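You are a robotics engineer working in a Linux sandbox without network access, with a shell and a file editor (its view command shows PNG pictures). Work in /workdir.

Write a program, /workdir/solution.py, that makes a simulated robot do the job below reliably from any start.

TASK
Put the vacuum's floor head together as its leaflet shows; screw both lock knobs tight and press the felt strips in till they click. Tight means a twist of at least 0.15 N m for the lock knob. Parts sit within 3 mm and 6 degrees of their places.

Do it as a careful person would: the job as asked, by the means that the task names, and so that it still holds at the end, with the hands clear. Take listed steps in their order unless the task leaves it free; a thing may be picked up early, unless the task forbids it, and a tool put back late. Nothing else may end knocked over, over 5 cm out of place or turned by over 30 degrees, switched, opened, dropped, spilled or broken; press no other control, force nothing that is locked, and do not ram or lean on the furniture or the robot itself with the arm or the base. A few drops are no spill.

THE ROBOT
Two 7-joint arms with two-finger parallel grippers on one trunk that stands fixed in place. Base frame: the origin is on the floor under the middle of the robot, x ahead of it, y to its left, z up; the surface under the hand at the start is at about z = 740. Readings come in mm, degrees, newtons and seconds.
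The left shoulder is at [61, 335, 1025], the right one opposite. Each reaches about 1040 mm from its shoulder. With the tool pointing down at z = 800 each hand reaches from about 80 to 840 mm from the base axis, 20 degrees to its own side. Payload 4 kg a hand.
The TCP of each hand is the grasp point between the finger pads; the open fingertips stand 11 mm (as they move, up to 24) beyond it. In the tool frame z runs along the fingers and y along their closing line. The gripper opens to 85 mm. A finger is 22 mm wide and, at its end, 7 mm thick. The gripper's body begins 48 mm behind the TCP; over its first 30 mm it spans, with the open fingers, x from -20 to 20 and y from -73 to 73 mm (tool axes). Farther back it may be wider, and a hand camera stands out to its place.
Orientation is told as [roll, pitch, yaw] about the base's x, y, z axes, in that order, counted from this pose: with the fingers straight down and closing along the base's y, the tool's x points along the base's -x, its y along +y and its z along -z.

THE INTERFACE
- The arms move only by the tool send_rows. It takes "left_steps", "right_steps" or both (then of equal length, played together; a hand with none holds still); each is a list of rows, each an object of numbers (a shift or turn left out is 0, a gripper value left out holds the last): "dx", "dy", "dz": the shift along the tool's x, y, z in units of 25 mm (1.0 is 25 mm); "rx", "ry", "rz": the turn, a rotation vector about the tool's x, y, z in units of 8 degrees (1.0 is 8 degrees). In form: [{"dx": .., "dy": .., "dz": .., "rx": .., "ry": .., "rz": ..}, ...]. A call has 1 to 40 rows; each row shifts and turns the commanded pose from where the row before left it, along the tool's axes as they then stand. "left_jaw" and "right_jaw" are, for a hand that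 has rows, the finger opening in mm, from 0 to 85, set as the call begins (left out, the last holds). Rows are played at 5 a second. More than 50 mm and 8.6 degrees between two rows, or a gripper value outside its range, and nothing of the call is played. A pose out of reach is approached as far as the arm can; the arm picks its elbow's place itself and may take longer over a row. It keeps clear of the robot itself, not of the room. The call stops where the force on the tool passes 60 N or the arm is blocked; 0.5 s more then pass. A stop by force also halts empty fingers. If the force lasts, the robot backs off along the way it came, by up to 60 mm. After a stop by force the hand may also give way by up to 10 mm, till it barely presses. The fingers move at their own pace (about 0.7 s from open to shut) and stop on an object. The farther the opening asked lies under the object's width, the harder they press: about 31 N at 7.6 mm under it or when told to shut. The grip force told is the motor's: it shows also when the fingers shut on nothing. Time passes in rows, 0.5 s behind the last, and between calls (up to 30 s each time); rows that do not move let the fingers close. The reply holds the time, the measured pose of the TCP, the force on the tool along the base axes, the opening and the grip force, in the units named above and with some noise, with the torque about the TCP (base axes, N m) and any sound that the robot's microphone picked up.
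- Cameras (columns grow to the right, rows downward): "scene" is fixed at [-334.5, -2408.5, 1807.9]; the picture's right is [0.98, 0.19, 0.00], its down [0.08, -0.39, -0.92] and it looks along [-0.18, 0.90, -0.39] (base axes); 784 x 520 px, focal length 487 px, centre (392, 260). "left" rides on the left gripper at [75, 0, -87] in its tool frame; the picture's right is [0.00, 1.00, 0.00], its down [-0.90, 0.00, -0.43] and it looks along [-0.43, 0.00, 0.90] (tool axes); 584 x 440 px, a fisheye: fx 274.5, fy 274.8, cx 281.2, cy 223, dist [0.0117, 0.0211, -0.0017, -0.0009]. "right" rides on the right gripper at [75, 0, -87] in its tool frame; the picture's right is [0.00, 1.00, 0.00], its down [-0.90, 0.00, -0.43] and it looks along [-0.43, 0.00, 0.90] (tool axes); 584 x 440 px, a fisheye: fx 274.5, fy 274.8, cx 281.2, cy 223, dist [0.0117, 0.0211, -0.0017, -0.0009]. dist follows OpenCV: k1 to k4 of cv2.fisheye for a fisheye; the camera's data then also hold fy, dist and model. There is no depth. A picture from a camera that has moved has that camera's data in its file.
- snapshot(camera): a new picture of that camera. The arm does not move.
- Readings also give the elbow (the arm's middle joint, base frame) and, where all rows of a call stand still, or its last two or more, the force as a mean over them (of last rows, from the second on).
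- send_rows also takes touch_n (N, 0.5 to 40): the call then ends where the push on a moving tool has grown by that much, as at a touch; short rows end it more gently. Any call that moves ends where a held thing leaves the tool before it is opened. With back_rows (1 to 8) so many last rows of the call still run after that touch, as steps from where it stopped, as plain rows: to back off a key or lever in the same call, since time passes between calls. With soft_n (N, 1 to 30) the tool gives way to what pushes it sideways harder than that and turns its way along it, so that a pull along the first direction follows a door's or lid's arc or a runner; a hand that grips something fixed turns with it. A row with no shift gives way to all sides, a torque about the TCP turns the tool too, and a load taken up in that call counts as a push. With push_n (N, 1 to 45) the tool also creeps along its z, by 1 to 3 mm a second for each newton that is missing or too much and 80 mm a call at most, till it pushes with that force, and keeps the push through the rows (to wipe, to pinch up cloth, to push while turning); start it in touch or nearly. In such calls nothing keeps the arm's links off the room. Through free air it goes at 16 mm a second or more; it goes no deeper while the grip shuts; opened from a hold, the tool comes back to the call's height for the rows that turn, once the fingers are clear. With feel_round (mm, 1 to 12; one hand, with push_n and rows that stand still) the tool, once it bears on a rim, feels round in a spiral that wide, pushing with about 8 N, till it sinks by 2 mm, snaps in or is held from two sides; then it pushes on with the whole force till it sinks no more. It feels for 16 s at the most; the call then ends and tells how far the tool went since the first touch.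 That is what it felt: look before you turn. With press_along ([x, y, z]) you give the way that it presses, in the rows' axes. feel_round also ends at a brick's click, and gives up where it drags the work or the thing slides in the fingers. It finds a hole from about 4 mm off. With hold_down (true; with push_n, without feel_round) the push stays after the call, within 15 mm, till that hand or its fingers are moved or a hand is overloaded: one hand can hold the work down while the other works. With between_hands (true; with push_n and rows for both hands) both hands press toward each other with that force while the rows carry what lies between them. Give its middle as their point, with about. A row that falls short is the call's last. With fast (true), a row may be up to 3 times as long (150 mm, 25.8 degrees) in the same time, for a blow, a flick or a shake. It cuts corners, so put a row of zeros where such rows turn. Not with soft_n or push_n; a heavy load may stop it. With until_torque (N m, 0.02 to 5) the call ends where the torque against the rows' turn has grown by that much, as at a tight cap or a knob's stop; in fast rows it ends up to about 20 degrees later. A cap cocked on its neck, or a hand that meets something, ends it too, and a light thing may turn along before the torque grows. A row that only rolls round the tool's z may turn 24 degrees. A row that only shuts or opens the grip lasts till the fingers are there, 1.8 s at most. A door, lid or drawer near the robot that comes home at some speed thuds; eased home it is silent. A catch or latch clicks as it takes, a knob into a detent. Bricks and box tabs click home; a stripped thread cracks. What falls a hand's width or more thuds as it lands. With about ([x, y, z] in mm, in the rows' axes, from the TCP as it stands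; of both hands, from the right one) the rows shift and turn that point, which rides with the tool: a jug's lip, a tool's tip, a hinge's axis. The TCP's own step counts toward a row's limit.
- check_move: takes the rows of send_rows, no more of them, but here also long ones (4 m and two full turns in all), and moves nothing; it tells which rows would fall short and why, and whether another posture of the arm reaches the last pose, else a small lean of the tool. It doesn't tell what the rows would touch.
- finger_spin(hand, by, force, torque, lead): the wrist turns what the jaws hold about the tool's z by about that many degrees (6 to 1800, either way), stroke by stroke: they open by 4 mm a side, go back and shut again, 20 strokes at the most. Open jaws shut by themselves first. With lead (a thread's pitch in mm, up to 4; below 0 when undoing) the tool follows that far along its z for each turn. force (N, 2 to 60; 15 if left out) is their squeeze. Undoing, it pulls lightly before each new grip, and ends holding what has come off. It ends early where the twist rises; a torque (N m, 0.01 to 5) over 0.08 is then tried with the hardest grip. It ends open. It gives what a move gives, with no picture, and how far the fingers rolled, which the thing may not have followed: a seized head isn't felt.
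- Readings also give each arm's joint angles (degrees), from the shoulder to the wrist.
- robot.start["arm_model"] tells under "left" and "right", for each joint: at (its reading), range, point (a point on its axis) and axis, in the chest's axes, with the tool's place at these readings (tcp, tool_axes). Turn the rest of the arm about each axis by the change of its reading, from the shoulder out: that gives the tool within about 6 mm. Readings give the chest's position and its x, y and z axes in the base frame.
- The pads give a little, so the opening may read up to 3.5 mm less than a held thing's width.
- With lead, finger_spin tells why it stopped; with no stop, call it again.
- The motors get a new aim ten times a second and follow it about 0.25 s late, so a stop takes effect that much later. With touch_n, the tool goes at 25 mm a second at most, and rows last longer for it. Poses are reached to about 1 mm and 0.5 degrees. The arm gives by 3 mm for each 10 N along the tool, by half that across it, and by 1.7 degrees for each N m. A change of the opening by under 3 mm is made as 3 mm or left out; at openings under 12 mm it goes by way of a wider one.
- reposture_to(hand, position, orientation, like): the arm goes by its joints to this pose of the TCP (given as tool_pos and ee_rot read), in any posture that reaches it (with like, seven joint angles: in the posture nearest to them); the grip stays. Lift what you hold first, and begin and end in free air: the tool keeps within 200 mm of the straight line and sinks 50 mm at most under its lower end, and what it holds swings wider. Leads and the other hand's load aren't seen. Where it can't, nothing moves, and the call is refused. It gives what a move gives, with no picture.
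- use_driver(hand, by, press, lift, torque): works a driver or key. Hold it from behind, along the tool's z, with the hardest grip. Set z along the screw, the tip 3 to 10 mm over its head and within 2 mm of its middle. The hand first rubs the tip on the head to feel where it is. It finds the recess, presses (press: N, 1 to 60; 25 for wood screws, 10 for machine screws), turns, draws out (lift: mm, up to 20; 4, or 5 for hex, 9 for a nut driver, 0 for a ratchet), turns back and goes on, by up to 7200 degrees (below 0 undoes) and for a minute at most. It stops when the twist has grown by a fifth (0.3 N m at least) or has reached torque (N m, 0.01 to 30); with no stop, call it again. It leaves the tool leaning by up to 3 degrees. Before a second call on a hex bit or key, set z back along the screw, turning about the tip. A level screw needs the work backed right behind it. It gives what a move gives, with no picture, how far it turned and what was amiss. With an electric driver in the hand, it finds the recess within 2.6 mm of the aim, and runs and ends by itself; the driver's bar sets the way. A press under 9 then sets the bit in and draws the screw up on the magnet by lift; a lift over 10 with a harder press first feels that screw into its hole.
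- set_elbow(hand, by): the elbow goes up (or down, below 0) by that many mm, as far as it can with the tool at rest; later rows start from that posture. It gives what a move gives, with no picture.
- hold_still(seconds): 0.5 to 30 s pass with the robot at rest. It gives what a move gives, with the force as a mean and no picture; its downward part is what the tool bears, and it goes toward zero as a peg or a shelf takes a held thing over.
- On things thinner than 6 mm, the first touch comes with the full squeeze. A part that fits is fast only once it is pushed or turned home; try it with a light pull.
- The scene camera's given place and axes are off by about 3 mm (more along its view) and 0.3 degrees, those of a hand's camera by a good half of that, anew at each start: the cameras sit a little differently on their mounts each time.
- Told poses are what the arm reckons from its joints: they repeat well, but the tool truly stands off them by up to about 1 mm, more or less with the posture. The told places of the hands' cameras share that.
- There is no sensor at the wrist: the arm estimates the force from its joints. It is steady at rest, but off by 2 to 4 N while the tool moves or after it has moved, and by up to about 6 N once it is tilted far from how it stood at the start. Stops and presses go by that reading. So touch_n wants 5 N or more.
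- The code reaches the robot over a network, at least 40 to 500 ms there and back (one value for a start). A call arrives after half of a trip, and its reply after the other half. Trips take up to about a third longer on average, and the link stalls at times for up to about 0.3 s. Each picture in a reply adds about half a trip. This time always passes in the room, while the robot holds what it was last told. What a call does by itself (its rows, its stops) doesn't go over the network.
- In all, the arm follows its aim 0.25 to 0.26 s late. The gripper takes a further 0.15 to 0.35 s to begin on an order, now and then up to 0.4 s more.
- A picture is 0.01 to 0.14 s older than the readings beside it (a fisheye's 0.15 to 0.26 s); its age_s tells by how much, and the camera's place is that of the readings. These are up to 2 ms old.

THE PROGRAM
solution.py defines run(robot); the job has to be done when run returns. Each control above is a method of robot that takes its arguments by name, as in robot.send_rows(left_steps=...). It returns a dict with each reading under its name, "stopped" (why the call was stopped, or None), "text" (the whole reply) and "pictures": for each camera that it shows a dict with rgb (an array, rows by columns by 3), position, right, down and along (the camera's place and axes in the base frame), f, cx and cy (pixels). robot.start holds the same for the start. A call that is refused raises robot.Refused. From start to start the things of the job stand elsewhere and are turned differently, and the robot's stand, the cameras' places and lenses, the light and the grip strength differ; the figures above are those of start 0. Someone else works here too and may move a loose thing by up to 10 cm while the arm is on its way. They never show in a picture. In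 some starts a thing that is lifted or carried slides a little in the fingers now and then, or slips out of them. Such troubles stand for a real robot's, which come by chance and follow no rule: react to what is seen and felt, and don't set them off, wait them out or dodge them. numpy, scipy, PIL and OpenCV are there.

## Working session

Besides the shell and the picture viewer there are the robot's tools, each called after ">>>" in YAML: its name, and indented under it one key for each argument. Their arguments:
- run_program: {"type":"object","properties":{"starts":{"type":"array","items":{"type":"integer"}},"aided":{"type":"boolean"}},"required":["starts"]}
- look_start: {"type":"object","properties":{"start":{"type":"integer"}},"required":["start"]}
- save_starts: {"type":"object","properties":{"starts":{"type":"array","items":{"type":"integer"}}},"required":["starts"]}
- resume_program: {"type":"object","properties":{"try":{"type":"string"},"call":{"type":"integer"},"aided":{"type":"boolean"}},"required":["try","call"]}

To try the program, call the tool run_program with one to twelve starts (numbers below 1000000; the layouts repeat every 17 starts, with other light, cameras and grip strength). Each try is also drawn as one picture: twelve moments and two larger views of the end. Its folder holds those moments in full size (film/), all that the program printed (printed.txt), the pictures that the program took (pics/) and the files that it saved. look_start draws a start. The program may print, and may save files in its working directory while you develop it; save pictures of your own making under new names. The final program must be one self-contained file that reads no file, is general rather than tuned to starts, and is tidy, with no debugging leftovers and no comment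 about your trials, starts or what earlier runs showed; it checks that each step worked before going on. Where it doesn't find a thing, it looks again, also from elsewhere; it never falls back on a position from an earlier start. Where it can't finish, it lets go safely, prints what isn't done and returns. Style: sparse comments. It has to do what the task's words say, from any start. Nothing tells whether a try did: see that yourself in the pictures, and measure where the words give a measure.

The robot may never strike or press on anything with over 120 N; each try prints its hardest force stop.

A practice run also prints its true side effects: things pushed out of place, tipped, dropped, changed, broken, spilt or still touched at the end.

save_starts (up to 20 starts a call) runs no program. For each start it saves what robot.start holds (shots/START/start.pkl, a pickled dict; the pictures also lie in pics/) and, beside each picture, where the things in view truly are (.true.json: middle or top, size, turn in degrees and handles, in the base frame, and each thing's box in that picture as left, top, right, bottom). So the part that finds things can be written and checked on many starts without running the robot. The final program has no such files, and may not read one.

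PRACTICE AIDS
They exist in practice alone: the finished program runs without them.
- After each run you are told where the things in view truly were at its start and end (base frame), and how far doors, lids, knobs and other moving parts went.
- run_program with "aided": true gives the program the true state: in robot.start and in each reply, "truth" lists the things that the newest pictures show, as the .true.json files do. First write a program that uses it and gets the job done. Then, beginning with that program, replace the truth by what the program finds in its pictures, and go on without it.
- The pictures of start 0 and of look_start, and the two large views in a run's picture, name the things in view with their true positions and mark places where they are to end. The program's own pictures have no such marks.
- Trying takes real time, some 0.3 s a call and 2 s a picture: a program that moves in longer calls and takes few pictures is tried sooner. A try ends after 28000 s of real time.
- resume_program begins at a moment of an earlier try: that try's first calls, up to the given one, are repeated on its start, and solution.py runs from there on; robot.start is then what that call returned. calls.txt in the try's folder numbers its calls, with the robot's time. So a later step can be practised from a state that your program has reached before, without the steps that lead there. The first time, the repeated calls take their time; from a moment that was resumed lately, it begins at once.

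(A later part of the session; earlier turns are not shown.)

```bash
cd /workdir/dev; sed -n 1,380p src/70_job.py
```

```text
# The job

Step = namedtuple('Step', 'name shape seats entry rest', defaults=[0])
STEPS = [
    Step('suction throat', THROAT, [shift(33, 0, 4)], 7),
    Step('brush motor', MOTOR, [shift(25, -62.3, 16.5)], 7),
    Step('idler gear', IDLER, [shift(6.5, -94, 26.5)], 7),
    Step('bearing block', BLOCK, [shift(-18, y, 4) for y in (-110, 110)], 13),
    Step('brush roll', BRUSH, [shift(-18, 0, 26.5)], 17),
    Step('rear wheel', WHEEL, [shift(90, y, 34.8) for y in (-38, 38)], 30),
    Step('front roller', ROLLER, [shift(-50, y, 36.6) for y in (-70, 70)], 7),
    Step('sole plate', PLATE, [shift(0, 0, 40)], 15),
    Step('lock knob', KNOB, [shift(48, y, 43) for y in (-100, 100)], 12, 6),
    Step('felt strip', FELT, [shift(17, y, 43) for y in (-58, 58)], 5, 1.6),
]
CRADLES = {IDLER: [shift(-117, -330, 18)], BRUSH: [shift(118, -278, 22)], PLATE: [shift(25, 278, 12.4)],
           WHEEL: [shift(-37, y, 25) for y in (-195, -260)], ROLLER: [shift(-117, y, 18) for y in (-195, -260)]}
CLEAR_HEIGHT = 72
SKEWS = (0, 10, -10, 20, -20)
MOST_GOES = 24
KNOB_TURNS = 1500, 3300


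class Part:
    def __init__(self, step):
        self.step, self.shape, self.name = step, step.shape, step.name
        self.pose = self.seat = self.last_seen = self.taken_from = None
        self.held = self.width = self.gripped = self.first_seen = None
        self.fast, self.turned, self.goes, self.shunned, self.sought_at = False, 0, 0, [], []


def convincing(found):
    return found.edges > 0.6 and found.colour > 0.4


def lies_level(shape, pose):
    return angle(upright(shape, pose)[:3, 2], Z) < (15 if shape is BRUSH else 4)


def put_at(shape, places, turning=np.eye(4)):
    """The shape, turned like this, standing on each of the places."""
    pose = frame(turning[:3, :3]) @ shift(*-shape.middle)
    return places @ shift(z=-apply(pose, shape.surface)[:, 2].min()) @ pose


def let_down(shape, poses, costs):
    """Where a thing may be let go for it to end in one of the poses: just above, and a strip also leaning."""
    middle, leans = shift(*shape.middle), (0, 20, -20) if shape is FELT else (0,)
    return (np.concatenate([shift(z=3) @ poses @ middle @ turn(Y, lean) @ inv(middle) for lean in leans]),
            np.concatenate([costs + abs(lean) / 16 for lean in leans]))


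def next_aside(shape, stops):
    """Where to try next: beside the try that got deepest. A wheel that stops high up is off along its axle."""
    if not stops:
        return 0, 0
    deepest = min(stops.values())
    best = next(aside for aside, height in stops.items() if height < deepest + 3.5)
    weights = (1, 1) if not has_axle(shape) else (2.5, 1) if deepest > 10 and not shape.large else (1, 2.5)
    return min((aside for aside in itertools.product(range(-4, 5), repeat=2) if aside not in stops),
               key=lambda aside: norm(np.subtract(aside, best) * weights) + 0.1 * norm(aside))


class Job:
    def __init__(self, robot):
        self.arms = [Arm(robot, 'left'), Arm(robot, 'right')]
        self.parts = [Part(step) for step in STEPS for _ in step.seats]
        self.shell = self.board = self.working = None

    # What is where

    def body(self, part):
        return Body(part.shape, part.pose if part.seat is None else self.shell @ part.seat)

    def things(self, *but):
        bodies = [self.body(part) for part in self.parts if part.pose is not None and part not in but]
        return [Body(SHELL, self.shell)] + [Body(BRISTLES if shape is BRUSH else shape, pose) for shape, pose in bodies]

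    def obstacles(self, *but):
        return self.things(*but) + [Body(shape, self.board) for shape in (BOARD, TABLE, LEAFLET)]

    def closed(self):
        return any(part.shape is PLATE and part.seat is not None for part in self.parts)

    def shell_body(self):
        return Body(CLOSED_SHELL if self.closed() else SHELL, shift(z=(self.board - self.shell)[2, 3]) @ self.shell)

    def seated(self):
        """The parts that lie in the shell in plain view."""
        return [part for part in self.parts if part.seat is not None and (part.step.rest or not self.closed())]

    def floor(self, points):
        """The height of what a thing would rest on there."""
        height = self.board[2, 3] + TABLE.hi[2]
        slabs = [(self.board, solid.lo, solid.hi) for solid in BOARD.solids[:2]]
        slabs.append((self.shell, (-64, -125), (64, 125, 43 if self.closed() else 4)))
        for pose, lo, hi in slabs:
            local = apply(inv(pose), points)[..., :2]
            height = np.where(((local > lo[:2]) & (local < hi[:2])).all(-1), pose[2, 3] + hi[2], height)
        return height

    def settled(self, shape, pose):
        """What lies in its cradle or flat on the board is at just that height."""
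        surface = apply(pose, shape.surface)
        rise = self.floor(surface.mean(0)) - surface[:, 2].min()
        for cradle in CRADLES.get(shape, []):
            if norm((self.board @ cradle - pose)[:2, 3]) < (25 if shape is PLATE else 5):
                rise = (self.board @ cradle - pose)[2, 3]
        return shift(z=rise) @ pose if abs(rise) < 2 and abs(pose[2, :3]).max() > 0.999 else pose

    def taken(self, part, pose):
        """Does another part lie where this one would be?"""
        middle = apply(pose, [part.shape.middle])
        return any(shape.distance(apply(inv(other), middle))[0] < (0 if shape.large else 3) or (
            shape is part.shape and apart(shape, other, pose)[0] < 10) for shape, other in self.things(part)[1:])

    def rests_at(self, part, seat):
        """Does the part lie in the seat, or on it and still to be fastened?"""
        place = self.shell @ seat
        off = untwist(inv(place) @ nearest_twin(part.shape, part.pose, place))
        return norm(off[:2]) < 2.5 and -2 < off[2] < 2 + part.step.rest * (not part.fast) and norm(off[3:]) < 4

    # Looking

    def use(self, arm):
        """Gives the work to this arm and takes the other one out of its way."""
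        if self.working is not arm:
            self.arms[arm is self.arms[0]].park()
            self.working = arm
        return arm

    @property
    def height(self):
        return self.board[2, 3] + CLEAR_HEIGHT + 30

    @property
    def middle(self):
        return apply(self.shell, (10, 0, 27))

    def views(self, arm, wishes):
        """Pictures from those of the viewpoints that the arm reaches."""
        views = []
        for wish in wishes:
            goal = self.use(arm).viewpoint(*wish)
            with suppress(OutOfReach):
                arm.travel(shift(z=max(0, self.height - 15 - goal[2, 3])) @ goal, self.height, jaw=85)
                views.append(arm.look())
        return views

    def close_views(self, arm, place, rolls, distance=170, slant=22):
        rolls = sorted(rolls, key=lambda roll: abs(roll - arm.wrist(arm.pose)[2]))
        return self.views(arm, [(place, roll, distance, slant) for roll in rolls])

    def sweep(self, arm, extra_roll=0):
        stops = ((-90, 60, -135), (-90, 300, -135), (110, 300, -135), (110, 300, 0), (-90, 300, 0), (-90, 60, 0))
        return self.views(arm, [(apply(self.board, (x, arm.out * y, 0)), arm.out * (roll + extra_roll), 280, 8)
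                                for x, y, roll in stops])

    def nearest_arm(self, place):
        return min(self.arms, key=lambda arm: abs(norm((place - arm.shoulder)[:2]) - 480) - 60 * (arm is self.working)
                   + max(0, -arm.out * place[1] - 150))

    def evidence(self, part, pose, views):
        return Evidence(part.shape, apply(pose, part.shape.middle), views, self.things(part), self.board)

    def find_shell(self, views):
        grids = np.dstack([*np.mgrid[250:900:8, -450:450:8], np.full((82, 113), 780)])[None]
        for arm, x in itertools.product(self.arms, (400, 600, 0)):
            for place in spots(SHELL, views, [], grids, 2):
                evidence = Evidence(SHELL, place, views, [], reach=80)
                poses = np.array([shift(*place[:2], 751) @ turn(Z, yaw) for yaw in range(0, 360, 10)])
                pose = evidence.sift(poses[evidence.match(poses)[0].argmax()], (25, 25, 1, 0.1, 0.1, 8), rounds=10)
                both = [finding(evidence, evidence.sift(pose @ turn(Z, flip), (12, 12, 1, 0.1, 0.1, 4)),
                                (4, 4, 2, 0.1, 0.1, 2)) for flip in (0, 180)]
                found = max(both, key=lambda found: found.score)
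                if found.colour > 0.6:
                    self.shell = self.board = level(found.pose)
                    return
            if x:
                with suppress(OutOfReach):
                    self.use(arm).travel(arm.viewpoint(np.array([x, arm.out * 120, 750]), -arm.out * 90, 380, 10), 1000)
                    views.append(arm.look())
        raise Trouble('the shell was not found')

    def feel_height(self, arm):
        """The shell's height, from a touch on its floor."""
        spot = tool_pose(apply(self.shell, (-25, 0, 3.2 + tip_depth(0))), 180)
        arm.travel(shift(z=10) @ spot, self.height, jaw=0)
        arm.move(shift(z=-8) @ spot, 1, touch_n=6)
        height = self.shell[2, 3] + (arm.pose - spot)[2, 3]
        arm.move(shift(z=60) @ spot)
        return height

    def calibrate(self, arm):
        """Measures how the hand's camera sits, and makes both arms agree on where the shell is."""
        sweep = ((140, (0, 0)), (90, (18, 0)), (30, (0, -20)), (-30, (0, 18)), (-90, (18, 0)), (-140, (-15, -15)))
        views = self.views(arm, [(self.middle, arm.out * roll, 215, 15, lean) for roll, lean in sweep])
        shell, arm.mount, support = max((calibrate(views, self.shell @ shift(*nudge)) for nudge in (
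            (0, 0, 0), (2, 2, 0), (-2, -2, 0))), key=lambda result: result[2])
        if support < 0.4:
            raise Trouble(f'the {arm.side} camera could not be calibrated')
        if arm is self.arms[0]:
            self.shell = level(shell)
        rise = self.feel_height(arm) - shell[2, 3]
        note('floor touch', rise, untwist(arm.mount), support)
        if abs(rise) < 3:
            shell, arm.mount, _ = calibrate(views, shift(z=rise) @ shell, 0.1)
        if arm is self.arms[0]:
            self.shell = self.board = level(shell)
        if not close_to(self.shell, shell, 6, 2):
            raise Trouble('the shell is no longer where it was')
        offset = (self.shell - shell)[:3, 3]
        arm.offset, arm.aim, arm.pose = arm.offset + offset, shift(*offset) @ arm.aim, shift(*offset) @ arm.pose
        for view in views:
            view.told = shift(*offset) @ view.told
            view.set_mount(arm.mount)
        note('calibrated', arm.side, untwist(arm.mount), arm.offset, support, len(views), self.shell)
        return views

    def by_leaflet(self, place):
        x, y, _ = apply(inv(self.board), place)
        return x > LEAFLET.lo[0] and abs(y) < LEAFLET.hi[1]

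    def credible(self, part, found):
        """Is it a real part? Near the leaflet, which shows pictures of parts, it has to lie on the table."""
        skin = apply(found.pose, part.shape.skin)
        if self.by_leaflet(skin.mean(0)) and (found.edges < 0.62 or (skin[:, 2] - self.floor(skin)).min() > 3):
            return False
        return (found.edges > 0.48 and found.colour > 0 and found.edges + 0.5 * found.colour > 0.72
                and not self.taken(part, found.pose))

    def likely_places(self, part, views, count, heights=(6,)):
        grid = apply(self.board, np.dstack([*np.mgrid[-200:260:4, -540:540:4], np.zeros((115, 270))]))
        grid[..., 2] = self.floor(grid)
        places = spots(part.shape, views, self.things(), np.array([grid + z * Z for z in heights]), 20, self.board)
        places = [place for place in places if not self.taken(part, shift(*place - part.shape.middle))]
        return sorted(places, key=lambda place: 2 * self.by_leaflet(place) + sum(
            norm((place - tried)[:2]) < 15 for tried in part.sought_at) // 2)[:count]

    def find(self, parts, views):
        """Looks in the pictures for these like parts: in their cradles, then where their colour shows."""
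        shape, missing = parts[0].shape, list(parts)

        def candidates():
            for pose in (self.board @ cradle for cradle in CRADLES.get(shape, [])):
                yield refine(self.evidence(parts[0], pose, best_views(pose[:3, 3], views, 3)), pose)
            for place in self.likely_places(missing[0], views, len(missing) + 3):
                near = best_views(place, views, 3)
                if near and not self.taken(missing[0], shift(*place - shape.middle)):
                    yield search(shape, place, near, self.things(), self.board, self.floor)

        doubtful = []
        for found in candidates():
            note('candidate', parts[0], found.pose, found[1:])
            if convincing(found) and self.credible(missing[0], found):
                missing.pop(0).pose = found.pose
                if not missing:
                    return
            else:
                doubtful.append(found)
        for found in sorted(doubtful, key=lambda found: -found.edges):
            if missing and self.credible(missing[0], found):
                missing.pop(0).pose = found.pose

    def survey(self):
        for first_views in ([arm.first_view for arm in self.arms], [], []):
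            try:
                self.find_shell(first_views)
                views = [view for arm in self.arms for view in self.calibrate(arm) + self.sweep(arm)]
                break
            except Trouble as trouble:
                print(f'Trying again: {trouble}')
        else:
            raise Failure('the shell could not be measured')
        for step in sorted(STEPS, key=lambda step: (step.shape not in CRADLES, step.shape in (MOTOR, BLOCK))):
            self.find([part for part in self.parts if part.step is step], views)

    def inspect(self, arm, part, place):
        """Looks at a place from close by and sets the part's pose, or None if it is not there."""
        distance = max(170, 1.7 * part.shape.radius)
        views, found = self.close_views(arm, place, (-60, 60), distance), None
        if part.pose is not None and len(views) == 2:
            found = refine(self.evidence(part, part.pose, views), part.pose)
            note('refined', part, found.pose, found[1:])
        if found is None or not convincing(found) or not lies_level(part.shape, found.pose):
            views += self.close_views(arm, place, (150, 0, -150)[:3 - len(views)], distance)
            found = search(part.shape, place, views, self.things(part), self.board, self.floor)
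            note('searched', part, found.pose, found[1:])
        part.pose = None
        if self.credible(part, found):
            part.pose, part.last_seen = self.settled(part.shape, found.pose), apply(found.pose, part.shape.middle)

    def hunt(self, part):
        """Looks for a part whose place is not known: round where it was last, then everywhere."""
        def places():
            if part.last_seen is not None and part.shape.large:
                yield part.last_seen
            elif part.last_seen is not None:
                views = self.close_views(self.nearest_arm(part.last_seen), part.last_seen, (-120, 0, 120), 250, 14)
                yield from self.likely_places(part, views, 3, (6, 22, 40))
            views = [view for arm in self.arms for view in self.sweep(arm, 130 * (part.goes % 2))]
            yield from self.likely_places(part, views, 4, (6, 22, 40))

        for place in places():
            note('hunt at', part, shift(*place - part.shape.middle))
            self.inspect(self.nearest_arm(place), part, place)
            if part.pose is not None:
                part.sought_at = []
                return
            part.sought_at.append(place)
        part.goes += 4
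        raise Trouble(f'the {part.name} was not found')

    def follow_shell(self, view, *others):
        """The shell lies loose on its mat, so it is measured anew in each near picture."""
        others = [*others, *map(self.body, self.seated())]
        about = frame(origin=view.at_height(view.centre, self.shell[2, 3] + 30))
        pose, support = fit(self.shell_body(), [view], others, (3, 3, 0.3, 0.12, 0.12, 1.5),
                            (5, 4, 3, 2, 1.4, 1, 0.8, 0.8), about)
        note('shell', untwist(inv(self.shell) @ pose), support, pose)
        if support < 0.35:
            raise Trouble('the shell is no longer where it was')
        self.shell = about @ swing(pose[:3, 2], Z) @ inv(about) @ pose

    def looks_seated(self, part, views):
        evidence = self.evidence(part, self.shell @ part.seat, views)
        pose, support = fit(self.body(part), views, evidence.others, (2, 2, 0.4, 1, 1, 2), (2, 2, 1.4, 1, 0.8))
        off, area = apart(part.shape, pose, self.shell @ part.seat), evidence.match(pose[None])[2][0]
        note('  still in', part, support, off, area)
        return area < 300 or (support > 0.4 and off[0] < 2.5 and off[1] < 4)

    def review(self):
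        """Looks over the work afresh: where the shell lies, and whether its parts are still in."""
        (shape, known), middle = self.shell_body(), self.middle
        views = self.close_views(self.nearest_arm(middle), middle, (-70, 70), 230, 12)
        evidence = Evidence(shape, middle, views, [], reach=110)
        poses = np.array([shift(x, y) @ known @ turn(Z, yaw) for x, y, yaw in itertools.product(
            range(-100, 101, 25), range(-100, 101, 25), range(-40, 41, 20))])
        moved = evidence.sift(poses[evidence.match(poses)[0].argmax()], (15, 15, 0.1, 0.1, 0.1, 10), rounds=10)
        others = [self.body(part) for part in self.parts
                  if part in self.seated() or (part.seat is None and part.pose is not None)]
        pose, support = max((fit(Body(shape, pose), views, others, (4, 4, 0.3, 0.1, 0.1, 2), (5, 4, 3, 2, 1.4, 1, 0.8))
                             for pose in (known, moved)), key=lambda result: result[1])
        note('review', untwist(inv(self.shell) @ moved), untwist(inv(self.shell) @ pose), support, pose)
        if support < 0.4:
            return
        self.shell = level(pose)
        for part in self.seated():
            place = apply(self.shell @ part.seat, part.shape.middle)
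            if not self.looks_seated(part, views) and not self.looks_seated(part, self.close_views(
                    self.working, place, (-60, 60), max(170, 1.7 * part.shape.radius), 14)):
                part.pose, part.seat = self.shell @ part.seat, None

    # Planning

    def resting_places(self, part, seat, near):
        """Frames on free parts of the board, and what each costs on the way on to the seat."""
        places = apply(self.board, [(x, y, -2) for x in range(-125, 150, 20) for y in range(-370, 380, 20)])
        clutter = np.vstack([apply(pose, shape.surface) for shape, pose in self.obstacles(part)])
        clutter = clutter[clutter[:, 2] > self.board[2, 3] - 1]
        room = cKDTree(clutter[:, :2]).query(places[:, :2])[0] - part.shape.radius
        room[self.floor(places) > self.board[2, 3] - 1] = 0
        tools = np.array([tool_pose(p + 30 * Z, 0) for p in [*places, (self.shell @ seat)[:3, 3]]])
        stretches = [arm.wrist(tools)[0] for arm in self.arms]
        reach = np.min([np.maximum(stretch[:-1], stretch[-1]) for stretch in stretches], axis=0)
        costs = 15 / room.clip(1, 40) + 20 * (reach - 0.92).clip(0) + norm(places - near, axis=1) / 600
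        chosen = []
        for k in np.argsort(costs):
            if len(chosen) < 5 and all(norm(places[k] - places[j]) > 70 for j in chosen):
                chosen.append(k)
        return (np.array([shift(*places[k]) @ turn(Z, yaw) for k in chosen for yaw in range(0, 360, 20)]),
                np.repeat(costs[chosen], 18))

    def upright_poses(self, part, places, costs):
        """Where the part may be set down the right way up."""
        if part.shape.large:
            cradle = self.board @ CRADLES[part.shape][0]
            return variants(part.shape, cradle if part.taken_from is None else part.taken_from)
        return let_down(part.shape, put_at(part.shape, places), costs)
```

```bash
cd /workdir/dev; sed -n 381,740p src/70_job.py
```

```text
    def arm_costs(self):
        return {arm: 0.3 * (arm is not self.working) for arm in self.arms}

    def direct_plan(self, part, seat):
        covers = part.shape is PLATE and norm((part.pose - self.shell)[:2, 3]) < 170 and not self.rests_at(part, seat)
        if covers or not lies_level(part.shape, part.pose):
            return None
        return best_plan(self.arm_costs(), self.body(part), holds(part.shape), *variants(part.shape, self.shell @ seat),
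                         self.obstacles(part), part.shunned, 4 if part.step.rest else 25)

    def staging_plan(self, part, seat):
        """A plan that stands the part up; else one that lays it ready for that; else any that moves it."""
        shape, body, others = part.shape, self.body(part), self.obstacles(part)
        places, costs = (None, None) if shape.large else self.resting_places(part, seat, part.pose[:3, 3])
        uprights = self.upright_poses(part, places, costs)

        def plan(ways, targets, costs):
            return best_plan(self.arm_costs(), body, ways, targets, costs, others, part.shunned, 52, SKEWS)

        found = plan(holds(shape), *uprights)
        if found or shape.large:
            return found or plan(pinches(self.arms, body, others), *uprights)
        top = top_side(part.pose)
        turnings = [swing(side, Z) for side in ([X, -X] if top[2] < -0.5 else [top])]
        halfway = np.concatenate([put_at(shape, places[::2], turning)
                                  for turning in ([part.pose] if has_axle(shape) else turnings)])
        onward = [best_plan(self.arm_costs(), Body(shape, pose), holds(shape), *uprights, others, [], 48)
                  for pose in halfway]
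        return (plan(holds(shape), *let_down(shape, halfway, np.array([p.cost if p else np.inf for p in onward])))
                or plan(pinches(self.arms, body, others), *let_down(shape, put_at(shape, places, part.pose), costs)))

    def standoff(self, plan):
        """Where the hand stops for a last look before it takes a thing."""
        tips = apply(plan.pick, (0, 0, tip_depth(plan.opening)))[2]
        return plan.arm.eased(plan.pick @ shift(z=-max(25, (self.shell[2, 3] + 58 - tips) / -plan.pick[2, 2])))

    def plan(self, part, seat):
        """A plan that the arm can follow, and whether it leads to the seat."""
        part.shunned = [entry for entry in part.shunned if np.isfinite(entry[2])]
        for _ in range(12):
            direct = self.direct_plan(part, seat)
            plan = direct or self.staging_plan(part, seat)
            if not plan:
                break
            arm, place = self.use(plan.arm), plan.target @ plan.hold.tool
            taking = [(self.standoff(plan), self.height), (plan.pick, 0)]
            if arm.can_follow(taking + [(place, self.height + 10)]):
                return plan, bool(direct)
            note('out of reach', part, arm.side, arm.in_reach(taking))
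            part.shunned.append((arm, place if arm.in_reach(taking) else plan.pick, np.inf))
        raise Trouble(f'no grip reaches the {part.name}')

    # Taking and putting

    def grasp(self, part, plan):
        arm, hold = plan.arm, plan.hold
        arm.travel(self.standoff(plan), self.height, jaw=85)
        view = arm.look()
        evidence = self.evidence(part, part.pose, [view])
        pose, edges = fit(self.body(part), [view], evidence.others, (2, 2, 0.15, 0.5, 0.5, 2))
        _, (colour,), (area,) = evidence.match(pose[None])
        note('before grip', part, pose, colour, edges, area, apart(part.shape, pose, part.pose))
        if area < 150:
            pose = part.pose
        elif edges < 0.3 or colour < -0.2 or apart(part.shape, pose, part.pose)[0] > 4:
            raise Trouble(f'the {part.name} is no longer where it was')
        pick = pose @ inv(part.pose) @ plan.pick
        part.pose = pose
        arm.jaws(plan.opening)
        stopped = arm.move(pick @ shift(z=-14), 5, touch_n=10) or arm.close_in(
            [pick @ shift(z=-d) for d in (9, 5, 2, 0)], touch_n=8)
        if hold.feel and not stopped:
            arm.move(arm.aim @ shift(z=hold.feel), 0.5, touch_n=5)
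        miss = untwist(inv(arm.pose) @ pick)
        note('at grip', miss, stopped)
        if norm(miss[:2]) > 2.5 or miss[2] > 2.8:
            raise Trouble(f'something is in the way at the {part.name}')
        arm.jaws(max(0, hold.width - 8) * hold.square)
        part.width = hold.width if hold.square else max(arm.gap, 6)
        note('gripped', arm.gap, arm.squeeze, untwist(inv(arm.pose) @ pick))
        if not arm.holds(part.width, askew=True):
            raise Trouble(f'the {part.name} was not gripped well')
        miss = untwist(inv(arm.pose) @ pick)
        part.held, part.pose = twist(miss * (1, 0, 1, 0, 1, 0)) @ inv(hold.tool), None
        arm.clicked = False

    @staticmethod
    def seen_in_hand(shape, held, view, slack=(0.4, 0.5, 1.2, 0.5, 2, 0.7)):
        about = frame(view.tool[:3, :3], apply(view.tool @ held, shape.middle))
        pose, support = fit(Body(shape, view.tool @ held), [view], (), slack, about=about)
        return inv(view.tool) @ pose, support

    def lift(self, arm, part):
        view = arm.look()
        part.gripped, _ = self.seen_in_hand(part.shape, part.held, view, (2, 1, 0.05, 0.5, 0.7, 0.7))
        note('in hand', part, view.tool @ part.gripped, apply(part.gripped, part.shape.middle) - apply(part.held, part.shape.middle), _)
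        part.held, part.first_seen = part.gripped, self.seen_in_hand(part.shape, part.gripped, view)[0]
        part.fast, part.turned = False, 0
        stopped = arm.move(shift(z=14) @ arm.aim, 4, touch_n=15)
        if stopped:
            raise Trouble(f'the {part.name} did not come up: {stopped}')
        self.check_grip(arm, part, askew=True)

    def follow_part(self, part, view):
        """Measures how far the part has slid in the fingers since it was gripped."""
        middle = shift(*apply(part.gripped, part.shape.middle))
        slides = [shift(z=z) for z in (0, -2.5, 2.5, 5, 7.5)]
        if part.shape.radius > 28:
            slides += [middle @ shift(z=z) @ turn(Y, by) @ inv(middle) for z in (0, 3.5) for by in (-5, 5)]
        fits = [self.seen_in_hand(part.shape, slide @ part.gripped, view) for slide in slides]
        seen, support = max(fits, key=lambda entry: entry[1] + 0.12 * (entry is fits[0]))
        part.held = seen @ inv(part.first_seen) @ part.gripped
        note('in hand', part, view.tool @ part.held, untwist(inv(middle) @ part.held @ inv(part.gripped) @ middle), support, fits[0][1])
        if support < 0.3:
            raise Trouble(f'the {part.name} has shifted in the hand')

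    @staticmethod
    def check_grip(arm, part, askew=False):
        if not arm.holds(part.width, askew):
            raise Trouble(f'the {part.name} slipped in the hand')

    def carry(self, arm, part, goal):
        hang = max((tool[2, 3] - apply(tool @ part.held, part.shape.surface)[:, 2].min()) for tool in (arm.aim, goal))
        arm.travel(goal, max(self.height, self.shell[2, 3] + CLEAR_HEIGHT + hang), step=25)
        self.check_grip(arm, part, askew=True)

    def insert(self, arm, part, seat):
        """Lets the held part down into its seat, trying a little to the side where it meets a rim."""
        entry, rest, stops = part.step.entry, part.step.rest, {}
        hover = max(entry + 14, 48 - apply(seat, part.shape.surface)[:, 2].min())

        def goal(rise, aside=(0, 0)):
            return self.shell @ shift(*aside, rise) @ seat @ inv(part.held)

        def height():
            return (arm.pose - goal(0))[2, 3]

        self.check_grip(arm, part)
        self.carry(arm, part, goal(hover))
        for _ in range(11):
            view, aside = arm.look(), next_aside(part.shape, stops)
            self.follow_part(part, view)
            if part.shape is not PLATE:
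                self.follow_shell(view, Body(part.shape, view.tool @ part.held))
            if not arm.close_in([goal(rise, aside) for rise in np.linspace(hover - 3, entry + 2, 4)], touch_n=8):
                rises = [*np.arange(entry - 6, rest + 8, -7), rest - 5]
                arm.close_in([goal(rise, aside) for rise in rises], 1, touch_n=7)
            note('down', aside, height(), (arm.pose - goal(0, aside))[:2, 3])
            if rest + 1.5 < height() < entry + 2:
                arm.move(shift(z=rest - 6 - height()) @ arm.aim, 1, touch_n=9)
                note('down again', height(), (arm.pose - goal(0, aside))[:2, 3])
            self.check_grip(arm, part)
            if height() < rest + 1.5:
                return
            stops[aside] = height()
            arm.move(shift(z=max(hover - height(), 3)) @ arm.aim, 4)
        raise Trouble(f'the {part.name} does not go into its seat')

    def set_down(self, arm, part, target):
        goal = target @ inv(part.held)
        self.carry(arm, part, shift(z=20) @ goal)
        stopped = arm.close_in([shift(z=rise) @ goal for rise in (15, 11, 8)], 3, touch_n=8) or arm.move(
            shift(z=-12) @ goal @ twist(arm.lag), 1, touch_n=6)
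        if stopped:
            arm.move(shift(z=1.5) @ arm.aim)
        note('set down', (arm.pose - goal)[2, 3], stopped)
        self.let_go(arm, part)

    @staticmethod
    def draw_back(arm):
        arm.jaws(arm.gap + 4)
        arm.play([arm.aim @ shift(z=-d) for d in (2, 4, 6, 10, 16, 23, 30)])

    def let_go(self, arm, part):
        part.last_seen = apply(arm.pose @ part.held, part.shape.middle)
        part.pose, part.held = upright(part.shape, arm.pose @ part.held), None
        self.draw_back(arm)

    def confirm(self, arm, part):
        """Checks in a picture that the part lies in its seat."""
        arm.travel(arm.eased(shift(z=max(0, self.shell[2, 3] + 85 - arm.aim[2, 3])) @ arm.aim), 0, jaw=85)
        view = arm.look()
        self.follow_shell(view)
        if not self.looks_seated(part, [view]):
            part.seat = None
            raise Trouble(f'the {part.name} does not sit in its place')

    def screw(self, arm, part, seat):
        """Turns the knob down its stud until it is tight; one that jams early is undone and started again."""
        lowest = (self.shell @ seat @ inv(part.held))[2, 3]
        highest = arm.pose[2, 3] + part.turned / 360 * KNOB_PITCH
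        for _ in range(10):
            rolled, stopped = arm.spin(720, 0.22)
            part.turned += rolled
            note('spin', rolled, stopped, arm.pose[:3, 3], max(lowest, highest - part.turned / 360 * KNOB_PITCH))
            height = max(lowest, highest - part.turned / 360 * KNOB_PITCH)
            arm.move(shift(z=min(0, height - arm.pose[2, 3])) @ arm.aim, 1, touch_n=8)
            if 'torque' in stopped and part.turned > KNOB_TURNS[0]:
                arm.spin(20, 0.32)
                return
            if 'torque' in stopped:
                arm.spin(-part.turned - 180, 0.32)
                part.turned = 0
            elif stopped or part.turned > KNOB_TURNS[1]:
                break
        raise Trouble(f'the {part.name} did not get tight')

    def press(self, arm, part, seat):
        """Presses on the felt with the shut fingers, harder and harder, until it clicks."""
        top = frame(arm.aim[:3, :3], apply(self.shell @ seat, (0, 0, FELT.hi[2]))) @ shift(z=-tip_depth(0))

        def touch():
            arm.close_in([shift(z=rise) @ top for rise in (12, 8, 5)])
            arm.move(shift(z=-4) @ top @ twist(arm.lag), 1, touch_n=6)
            return (arm.pose - top)[2, 3]

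        arm.jaws(0)
        before = touch()
        for force in (12, 20, 28, 36, 45):
            if not arm.clicked:
                arm.send([STILL] * 4, push_n=force)
        arm.aim = arm.pose
        note('pressed', before, (arm.pose - top)[2, 3], arm.clicked)
        home = arm.clicked or (before < 3.5 and before - touch() > 0.9)
        arm.move(shift(z=25) @ top, 6)
        if not home:
            raise Trouble(f'the {part.name} did not click')

    def put_in(self, part, seat):
        """One go at a part; it ends with the part in its seat, or better placed for the next go."""
        if part.pose is not None:
            plan, part.last_seen = self.direct_plan(part, seat), apply(part.pose, part.shape.middle)
            self.inspect(plan.arm if plan else self.nearest_arm(part.last_seen), part, part.last_seen)
        if part.pose is None:
            self.hunt(part)
        there = self.rests_at(part, seat)
        if there and part.fast:
            part.seat = seat
            return
        plan, direct = self.plan(part, seat)
        arm, target = plan.arm, inv(self.shell) @ plan.target
        note('plan', part, direct, arm.side, plan.hold.width, plan.opening, plan.hold.cost, tilt(plan.pick), tilt(plan.target @ plan.hold.tool), angle(plan.target[:3, 2], Z), plan.target[:3, 3])
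        part.shunned.append((arm, plan.pick, 1))
        if direct and norm((part.pose - self.shell)[:2, 3]) > 170 and (part.taken_from is None or not part.shape.large):
            part.taken_from = part.pose
        if direct and part.shape is PLATE and not there:
            arm.travel(shift(z=65) @ plan.target @ plan.hold.tool, self.height, jaw=85)
            self.follow_shell(arm.look())
        self.grasp(part, plan)
        if not (there and direct and part.step.rest and part.turned < KNOB_TURNS[1]):
            self.lift(arm, part)
            if not direct:
                self.set_down(arm, part, plan.target)
                return
            self.insert(arm, part, target)
        if part.shape is KNOB:
            self.screw(arm, part, seat)
        self.let_go(arm, part)
        if part.shape is FELT:
            self.press(arm, part, seat)
        part.seat, part.fast = seat, True
        self.confirm(arm, part)
        following, _ = self.next_go()
        if following is None or following.shape is PLATE:
            self.review()

    def put_aside(self, arm, part):
        """Sets the held part down where it came from, or on a free part of the board."""
        choices = [] if part.taken_from is None else [(variants(part.shape, part.taken_from)[0], 0)]
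        if part.shape.large:
            choices.append((self.upright_poses(part, None, None)[0], 0))
        else:
            places, costs = self.resting_places(part, part.step.seats[0], arm.pose[:3, 3])
            choices.append(self.upright_poses(part, places, costs))
            choices.append((put_at(part.shape, places, arm.pose @ part.held), costs + 3))
        targets = np.concatenate([poses for poses, _ in choices])
        tools, others = targets @ inv(part.held), self.obstacles(part)
        costs = np.concatenate([np.broadcast_to(costs, len(poses)) for poses, costs in choices])
        costs = costs + 3 * arm.strain(tools) ** 2 + tilt(tools) / 25
        for _, k in sorted((costs[k] + crowding(clearance(tools[k], part.width + 4, others)), k)
                           for k in np.argsort(costs)[:30]):
            if arm.in_reach([(tools[k], self.height + 10)]):
                self.set_down(arm, part, targets[k])
                return
        arm.move(shift(z=self.board[2, 3] - arm.aim[2, 3]) @ arm.aim, 3, touch_n=6)
        self.let_go(arm, part)

    def free_hand(self):
        """After trouble: sets down what the hand still holds, and draws the hand back."""
        arm, part = self.working, next((part for part in self.parts if part.held is not None), None)
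        if part is None:
            self.draw_back(arm)
        elif arm.holds(part.width, askew=True) and not part.turned:
            self.put_aside(arm, part)
        else:
            dropped = arm.gap < part.width - 3.5
            self.let_go(arm, part)
            if dropped:
                part.pose, part.last_seen[2] = None, self.floor(part.last_seen) + 10

    def next_go(self):
        """A part for the first empty seat, and that seat."""
        for step in STEPS:
            for seat in step.seats:
                if not any(part.seat is seat for part in self.parts):
                    loose = [part for part in self.parts if part.step is step and part.seat is None]
                    return min(loose, key=lambda p: (-p.goes, np.inf if p.pose is None else p.pose[1, 3])), seat
        return None, None

    def assemble(self):
        (part, seat), upset = self.next_go(), False
        while part or upset:
            checkpoint(self, part, seat, upset)
            try:
                if upset:
                    self.free_hand()
                    if part and part.pose is None:
                        self.hunt(part)
                    self.review()
                else:
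                    self.put_in(part, seat)
                upset = False
            except Trouble as trouble:
                print(f'Trying again: {trouble}')
                note('TROUBLE', trouble)
                upset = part is not None
            if part:
                part.goes += 1
                if part.goes > MOST_GOES and part.seat is None:
                    raise Failure(f'the {part.name} could not be put in')
            part, seat = self.next_go()

    def finish(self):
        """Leaves the hands empty and clear of the work."""
        if any(part.held is not None for part in self.parts) or (self.working and self.working.squeeze > 5):
            with suppress(Trouble):
                self.free_hand()
        for arm in self.arms:
            try:
                arm.park()
            except Trouble as trouble:
                print(f'Not parked: {trouble}')


def run(robot):
    job = Job(robot)
    try:
        job.survey()
        job.assemble()
    except (Trouble, Failure) as reason:
        print(f'Stopped: {reason}. Not done:', ', '.join(part.name for part in job.parts if part.seat is None))
    job.finish()
```

```bash
cd /workdir/dev; cat t_lost.py; echo ------; cat rs.py; echo ------; cat rp.py; echo ------; cat e_log.py; echo -----; cat mkresume.py restore.py; echo ----; cat ds.py; ls ../runs; nproc; free -g | head -2
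```

```text
from rs import *
def expected(view,bodies):
    rays=(view.coarse_rays@view.pose[:3,:3].T).reshape(-1,3)
    depth,colours=np.full(len(rays),np.inf),np.full(len(rays),'','U6')
    for shape,pose in bodies:
        eye,local=apply(inv(pose),view.eye),rays@pose[:3,:3]
        near=np.flatnonzero(norm(np.cross(local,shape.middle-eye),axis=1)<shape.radius)
        entries=shape.entries(eye,eye+local[near])
        first=entries.min(0)<depth[near]
        depth[near[first]]=entries.min(0)[first]
        colours[near[first]]=np.array([s.colour or '' for s in shape.solids])[entries.argmin(0)[first]]
    return colours.reshape(view.coarse_rays.shape[:2])
if __name__=='__main__':
    r=Run('022_start110'); job=r.job(530); vs=r.views(516,530); ims=[]
    bodies=job.things()+[Body(BOARD,job.board),Body(TABLE,job.board)]
    for v in vs:
        t0=time.time(); e=expected(v,bodies); print(time.time()-t0)
        t=(tints(v.rgb)-v.wood).astype(np.float32)[::2,::2].copy()
        fits={c:likelihood(t,m) for c,m in COLOURS.items()}
        back=sum(f*(e==c) for c,f in fits.items())
        g=lambda a: np.dstack([np.uint8(127+127*a*v.open[::2,::2])]*3)
        ims+=[v.rgb[::2,::2],g(v.odds('black')[::2,::2]),g(np.minimum(v.odds('black')[::2,::2],np.tanh(np.log(fits['black']/(back+.01))/3))),g(np.minimum(v.odds('grey')[::2,::2],np.tanh(np.log(fits['grey']/(back+.01))/3)))]
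    tile(ims,4,'/tmp/a.png')
------
"""views from a logged run"""
from ds import *
import os
from PIL import Image
sol.note=lambda *a: None
class Run:
    def __init__(s, run):
        s.dir=f'/workdir/runs/{run}'; s.shots={x['call']:x for x in pickle.load(open(s.dir+'/shots.pkl','rb'))}
        s.files=sorted((f for f in os.listdir(s.dir+'/pics') if f.endswith('.png') and not f.startswith('000_')),key=lambda f:int(f.split('_')[0]))
        s.calls=[l.split() for l in open(s.dir+'/calls.txt') if l[0].isdigit()]
    def file(s, call):
        return s.files[len(s.files)-len(s.shots)+sorted(s.shots).index(call)]
    def view(s, call):
        x=s.shots[call]; pic=dict(x['pic']); pic['rgb']=np.array(Image.open(f"{s.dir}/pics/{s.file(call)}").convert('RGB'))
        v=View(pic,x['told'],x['tool'],x['gap'],x['mount'],x['wood']); v.shot=x; return v
    def views(s,a,b): return [s.view(c) for c in s.shots if a<=c<=b]
    def job(s, call):
        x=s.shots[call]; n=int(s.dir.split('start')[1])%17
        class R: start=pickle.load(open(f'/workdir/shots/{n}/start.pkl','rb'))
        job=Job(R); job.shell,job.board=x['shell'],x['board']
        for p,(name,pose,held,seat) in zip(job.parts,x['parts']): p.pose,p.held,p.seat=pose,held,seat
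        job.working=[a for a in job.arms if a.side==x['side']][0]
        return job
------
"""views of a run made without the logger"""
from ds import *
import json, os
from PIL import Image
sol.note=lambda *a: None
class Plain:
    def __init__(s,run,shell):
        s.d=f'/workdir/runs/{run}/pics'; n=int(run.split('start')[1])%17
        class R: start=pickle.load(open(f'/workdir/shots/{n}/start.pkl','rb'))
        s.job=Job(R); s.arms={a.side:a for a in s.job.arms}
        s.files={int(f.split('_')[0]):f for f in os.listdir(s.d) if f.endswith('.png') and 'scene' not in f and not f.startswith('000')}
        ks=sorted(s.files); snaps=[k for k in ks]
        for side,a in s.arms.items():
            a.wood=wood_tint(np.array(Image.open(f'{s.d}/000_{side}.png').convert('RGB')))
            vs=[s.view(k) for k in ks if side in s.files[k]][:6]
            sh,a.mount,sup=calibrate(vs,shell,.1); a.offset=(shell-sh)[:3,3]; print(side,sup,a.offset)
        s.job.shell=s.job.board=shell
    def view(s,k):
        f=s.files[k]; j=json.load(open(s.d+'/'+f[:-4]+'.json')); j['rgb']=np.array(Image.open(s.d+'/'+f).convert('RGB'))
        side='left' if 'left' in f else 'right'; a=s.arms[side]; a.gap=85
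        return a.view({'pictures':{side:j}})
------
import pickle as _pk, time as _time, os as _os, traceback as _tb
_LOG = open('log.txt', 'w')
class _S: truth = []; t = 0; calls = 0; shots = []; t0 = _time.time(); job = None; last = None
def _truth_of(name, pose, shape):
    ts = [t for t in _S.truth if t['name'] == name]
    if not ts: return '(no truth)'
    c = apply(pose, {SHELL: (41, 0, 27), PLATE: (27, 0, 6), ROLLER: (0, 0, 0), WHEEL: (0, 0, 0), IDLER: (0, 0, 0), BRUSH: (0, 0, 0)}.get(shape, shape.middle))
    t = min(ts, key=lambda t: norm(c - t['centre']))
    yaw = heading(pose[:3, 1]) - 90 if SPIN_AXIS.get(shape) is Y else yaw_of(pose)
    return 'err%s dyaw %.1f tilt %.0f/%s true%s' % (c - t['centre'], (yaw - t['yaw'] - 90 + 90) % 180 - 90, angle(pose[:3, 2], Z), t['tilt'], [int(v) for v in t['centre']])
def note(*a):
    np.set_printoptions(precision=2, suppress=True, linewidth=200)
    part = [x for x in a if isinstance(x, Part)]
    def f(x):
        if isinstance(x, (float, np.floating)): return '%.2f' % x
        if isinstance(x, tuple): return '(' + ' '.join(f(y) for y in x) + ')'
        if isinstance(x, Part): return x.name
        if isinstance(x, np.ndarray) and x.shape == (4, 4):
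            name, shape = (part[0].name, part[0].shape) if part else ('floor head shell', SHELL)
            return '@%s y%.1f ' % (np.round(x[:3, 3], 1), yaw_of(x)) + (_truth_of(name, x, shape) if a[0] not in ('stand up',) else '')
        if isinstance(x, str) and x.startswith('stopped in'): return x[:60]
        return str(x)
    print('#%d t%.0f' % (_S.calls, _S.t), *map(f, a), file=_LOG, flush=True)
def checkpoint(job, part, seat, upset):
    sides = {id(a): a.side for a in job.arms}
    def seat_no(p): return None if p.seat is None else [k for k, s in enumerate(p.step.seats) if s is p.seat][0]
    state = dict(shell=job.shell, board=job.board, working=job.working and job.working.side, upset=upset, version=2,
                 parts=[dict({k: v for k, v in vars(p).items() if k not in ('step', 'shape')}, seat=seat_no(p), shunned=[(sides[id(a)], q, c) for a, q, c in p.shunned]) for p in job.parts],
                 arms=[{k: v for k, v in vars(a).items() if k not in ('robot', 'first_view')} for a in job.arms])
    _pk.dump(state, open('state_%03d.pkl' % _S.calls, 'wb'))
    _pk.dump(_S.shots, open('shots.pkl', 'wb'))
    note('==== UPSET' if upset else '==== GO', part and part.name, 'real %.0f' % (_time.time() - _S.t0))
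class _Spy:
    def __init__(self, robot): self._r = robot; self.start = robot.start; self.Refused = robot.Refused
    def __getattr__(self, name):
        fn = getattr(self._r, name)
        def call(**k):
            try: r = fn(**k)
            except self.Refused as e: note('   REFUSED', name, str(e)[:300]); raise
            _S.calls += 1
            if name == 'check_move':
                if 'fall short' in r['text']: note('   check', r['text'][:260].replace('\n', ' | '))
                return r
            _S.t = r.get('t', _S.t); _S.last = r
            if name == 'snapshot': _S.truth = r.get('truth') or []
            extra = [l for l in r['text'].split('\n') if l and not l.startswith(('left', 'right', 'chest', 't:', 'stopped in'))] if name != 'snapshot' else []
            if extra: note('   reply', name, extra)
            if name != 'snapshot' and r.get('stopped') and 'as much as was asked' not in r['stopped']: note('   stop', ' ' + r['stopped'])
            return r
        return call
_look = Arm.look
def _logged_look(self, *a):
    v = _look(self, *a); pic = dict(_S.last['pictures'][self.side]); pic.pop('rgb')
    _S.shots.append(dict(call=_S.calls, pic=pic, told=v.told, tool=v.tool, gap=v.gap, mount=self.mount, wood=self.wood, side=self.side, truth=_S.truth,
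        shell=_S.job.shell, board=_S.job.board, parts=[(p.name, p.pose, p.held, p.seat) for p in _S.job.parts]))
    return v
Arm.look = _logged_look
_TRACE = open('trace.txt', 'w')
_play = Arm.play
def _logged_play(self, poses, jaw=None, **o):
    r = _play(self, poses, jaw, **o); np.set_printoptions(precision=2, suppress=True, linewidth=250)
    print('#%d' % _S.calls, self.side, len(poses), 'to', poses[-1][:3, 3], 'aim', (self.aim - poses[-1])[:3, 3], 'at', (self.pose - poses[-1])[:3, 3], untwist(self.pose @ inv(poses[-1]))[3:],
          'lag', self.lag[:3], 'F', _S.last.get(self.side + '_ft_force'), 'q', self.joints.round(), 'STOP' if r else '', file=_TRACE, flush=True)
    return r
Arm.play = _logged_play
_mh = Job.follow_part
def _logged_mh(self, part, view, *a):
    ts = [np.array(t['centre'], float) for t in _S.truth if t['name'] == part.name]
    if ts: note('true in hand', apply(inv(view.tool), min(ts, key=lambda c: norm(c - view.tool[:3, 3]))))
    return _mh(self, part, view, *a)
Job.follow_part = _logged_mh
_init = Job.__init__
def _logged_init(self, robot): _init(self, robot); _S.job = self
Job.__init__ = _logged_init
_run = run
def run(robot):
    try: _main(_Spy(robot))
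    except Exception: note(_tb.format_exc()); print(_tb.format_exc()[-600:])
    finally: _pk.dump(_S.shots, open('shots.pkl', 'wb')); note('END real %.0f' % (_time.time() - _S.t0))
_main = _run
-----
import sys, base64
# usage: mkresume.py state.pkl body.py  -> builds solution.py that restores the job and calls _go(job)
state=base64.b64encode(open(sys.argv[1],'rb').read()).decode()
open('/tmp/e_resume.py','w').write(open('/workdir/dev/restore.py').read()+'''
import base64 as _b64
_STATE = _pk.loads(_b64.b64decode(%r))
def _restore(robot):
    job = Job.__new__(Job); _S.job = job; job.arms = []
    for d in _STATE['arms']:
        a = Arm.__new__(Arm); a.__dict__.update(d); a.robot = robot; job.arms.append(a)
    _fill(job, _STATE)
    r = robot.hold_still(seconds=0.5)
    for a in job.arms: a.read(r)
    return job
def _main(robot): _go(_restore(robot))
def _go(job):
    try:
        if _STATE['upset']: job.free_hand()
        job.assemble()
    except (Trouble, Failure) as reason: print('Stopped', reason)
    job.finish()
'''%state+(open(sys.argv[2]).read() if len(sys.argv)>2 else ''))
import subprocess; subprocess.run(['python3','/workdir/dev/build.py','/workdir/dev/e_log.py','/tmp/e_resume.py'])
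def _fill(job, state):
    job.parts = [Part(step) for step in STEPS for _ in step.seats]
    arms = {a.side: a for a in job.arms}
    for p, d in zip(job.parts, state['parts']):
        d = dict(d)
        if state.get('version'):
            d['seat'] = None if d['seat'] is None else p.step.seats[d['seat']]
            d['shunned'] = [(arms[s], q, c) for s, q, c in d['shunned']]
        elif d['seat'] is not None: d['seat'] = min(p.step.seats, key=lambda s: norm((s - d['seat'])[:3, 3]))
        vars(p).update({k: v for k, v in d.items() if k in vars(p)})
    job.shell, job.board, job.working = state['shell'], state['board'], arms.get(state['working'])
----
import pickle, glob, sys, time
import numpy as np, cv2
np.set_printoptions(precision=2, suppress=True, linewidth=200)
import sol
from sol import *
RUNS = ['008_start1'] + ['009_start%d' % s for s in (19, 20, 23, 25, 27, 30, 31, 33)]
def load(run, mounts=None):
    shots = pickle.load(open(f'/workdir/runs/{run}/shots.pkl', 'rb'))
    views = []
    for s in shots:
        v = View(s['pic'], camera_pose(s['pic']), s['tool'], s['gap'], (mounts or {}).get(s['side'], np.eye(4)), s['wood'])
        v.tag, v.side, v.truth = s['tag'], s['side'], s['truth']
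        views.append(v)
    return views
def shell_truth(views):
    for v in views:
        for t in v.truth:
            if 'shell' in t['name']: return shift(t['centre'][0] - 41, t['centre'][1], 751)
def draw(view, bodies, scale=2, crop=None, others=(), colour=(0, 255, 0)):
    im = cv2.resize(view.rgb, None, fx=scale, fy=scale, interpolation=cv2.INTER_CUBIC)
    pts = []
    for b in bodies:
        uv = view.edges(b, [o for o in list(bodies) + list(others) if o is not b])[1]
        pts.append(uv)
        for u in uv: cv2.circle(im, tuple(np.round(((u + .5) * scale - .5) * 16).astype(int)), 12, colour, -1, cv2.LINE_AA, 4)
    if crop is not None:
        c = view.project(apply(bodies[0].pose, bodies[0].shape.middle)) * scale
        im = cv2.getRectSubPix(im, (crop * scale, crop * scale), (float(c[0]), float(c[1])))
    return im
def tile(ims, cols, path):
    h, w = max(i.shape[0] for i in ims), max(i.shape[1] for i in ims)
    out = np.zeros((h * -(-len(ims) // cols), w * cols, 3), np.uint8)
    for k, i in enumerate(ims): out[k // cols * h:k // cols * h + i.shape[0], k % cols * w:k % cols * w + i.shape[1]] = i
    cv2.imwrite(path, out[..., ::-1])
MOUNTS = pickle.load(open('/workdir/dev/mounts.pkl', 'rb'))
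def ortho(view, x0, x1, y0, y1, z, px=2, T=np.eye(4)):
    xs, ys = np.arange(x1, x0, -1 / px), np.arange(y1, y0, -1 / px)
    P = apply(T, np.dstack([*np.meshgrid(xs, ys, indexing='ij'), np.full((len(xs), len(ys)), z)]))
    uv = view.project(P)
    return lookup(view.rgb, uv), lookup(view.open, uv)
SHAPES = {'bearing block': BLOCK, 'front roller': ROLLER, 'rear wheel': WHEEL, 'brush motor': MOTOR, 'idler gear': IDLER, 'brush roll': BRUSH,
          'suction throat': THROAT, 'sole plate': PLATE, 'lock knob': KNOB, 'felt strip': FELT, 'floor head shell': SHELL}
def truth_body(t):
    s = SHAPES[t['name']]
    P = shift(*t['centre']) @ turn(Z, t['yaw'] + 90)
    if s is SHELL: return Body(s, P @ shift(-41, 0, -27))
    if s is PLATE: return Body(s, P @ shift(-27, 0, -6))
    if s in (ROLLER, WHEEL, IDLER, BRUSH): return Body(s, P)
    P = P @ shift(*-s.middle)
    if not t['tilt']: P[2, 3] = t['foot_top_z'][0]
    return Body(s, P)
002_start0
003_start0
004_start0
005_start7
006_start7
007_start1
008_start1
009_start19
009_start20
009_start23
009_start25
009_start27
009_start30
009_start31
009_start33
010_start7
011_start7
012_start7
013_start34
013_start35
013_start40
013_start48
014_start52
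014_start53
014_start54
014_start56
014_start57
014_start59
014_start60
014_start61
014_start64
014_start65
014_start66
014_start67
015_start53
016_start53
017_start53
018_start68
018_start69
018_start70
018_start74
018_start76
018_start77
018_start81
018_start84
019_start71
019_start72
019_start73
019_start78
019_start79
019_start82
019_start83
019_start91
020_start101
020_start75
020_start79
020_start80
020_start85
020_start87
020_start88
020_start91
021_start106
021_start107
021_start110
021_start111
021_start112
021_start115
021_start116
021_start117
022_start110
2
               total        used        free      shared  buff/cache   available
Mem:               3           0           3           0           0           3
```

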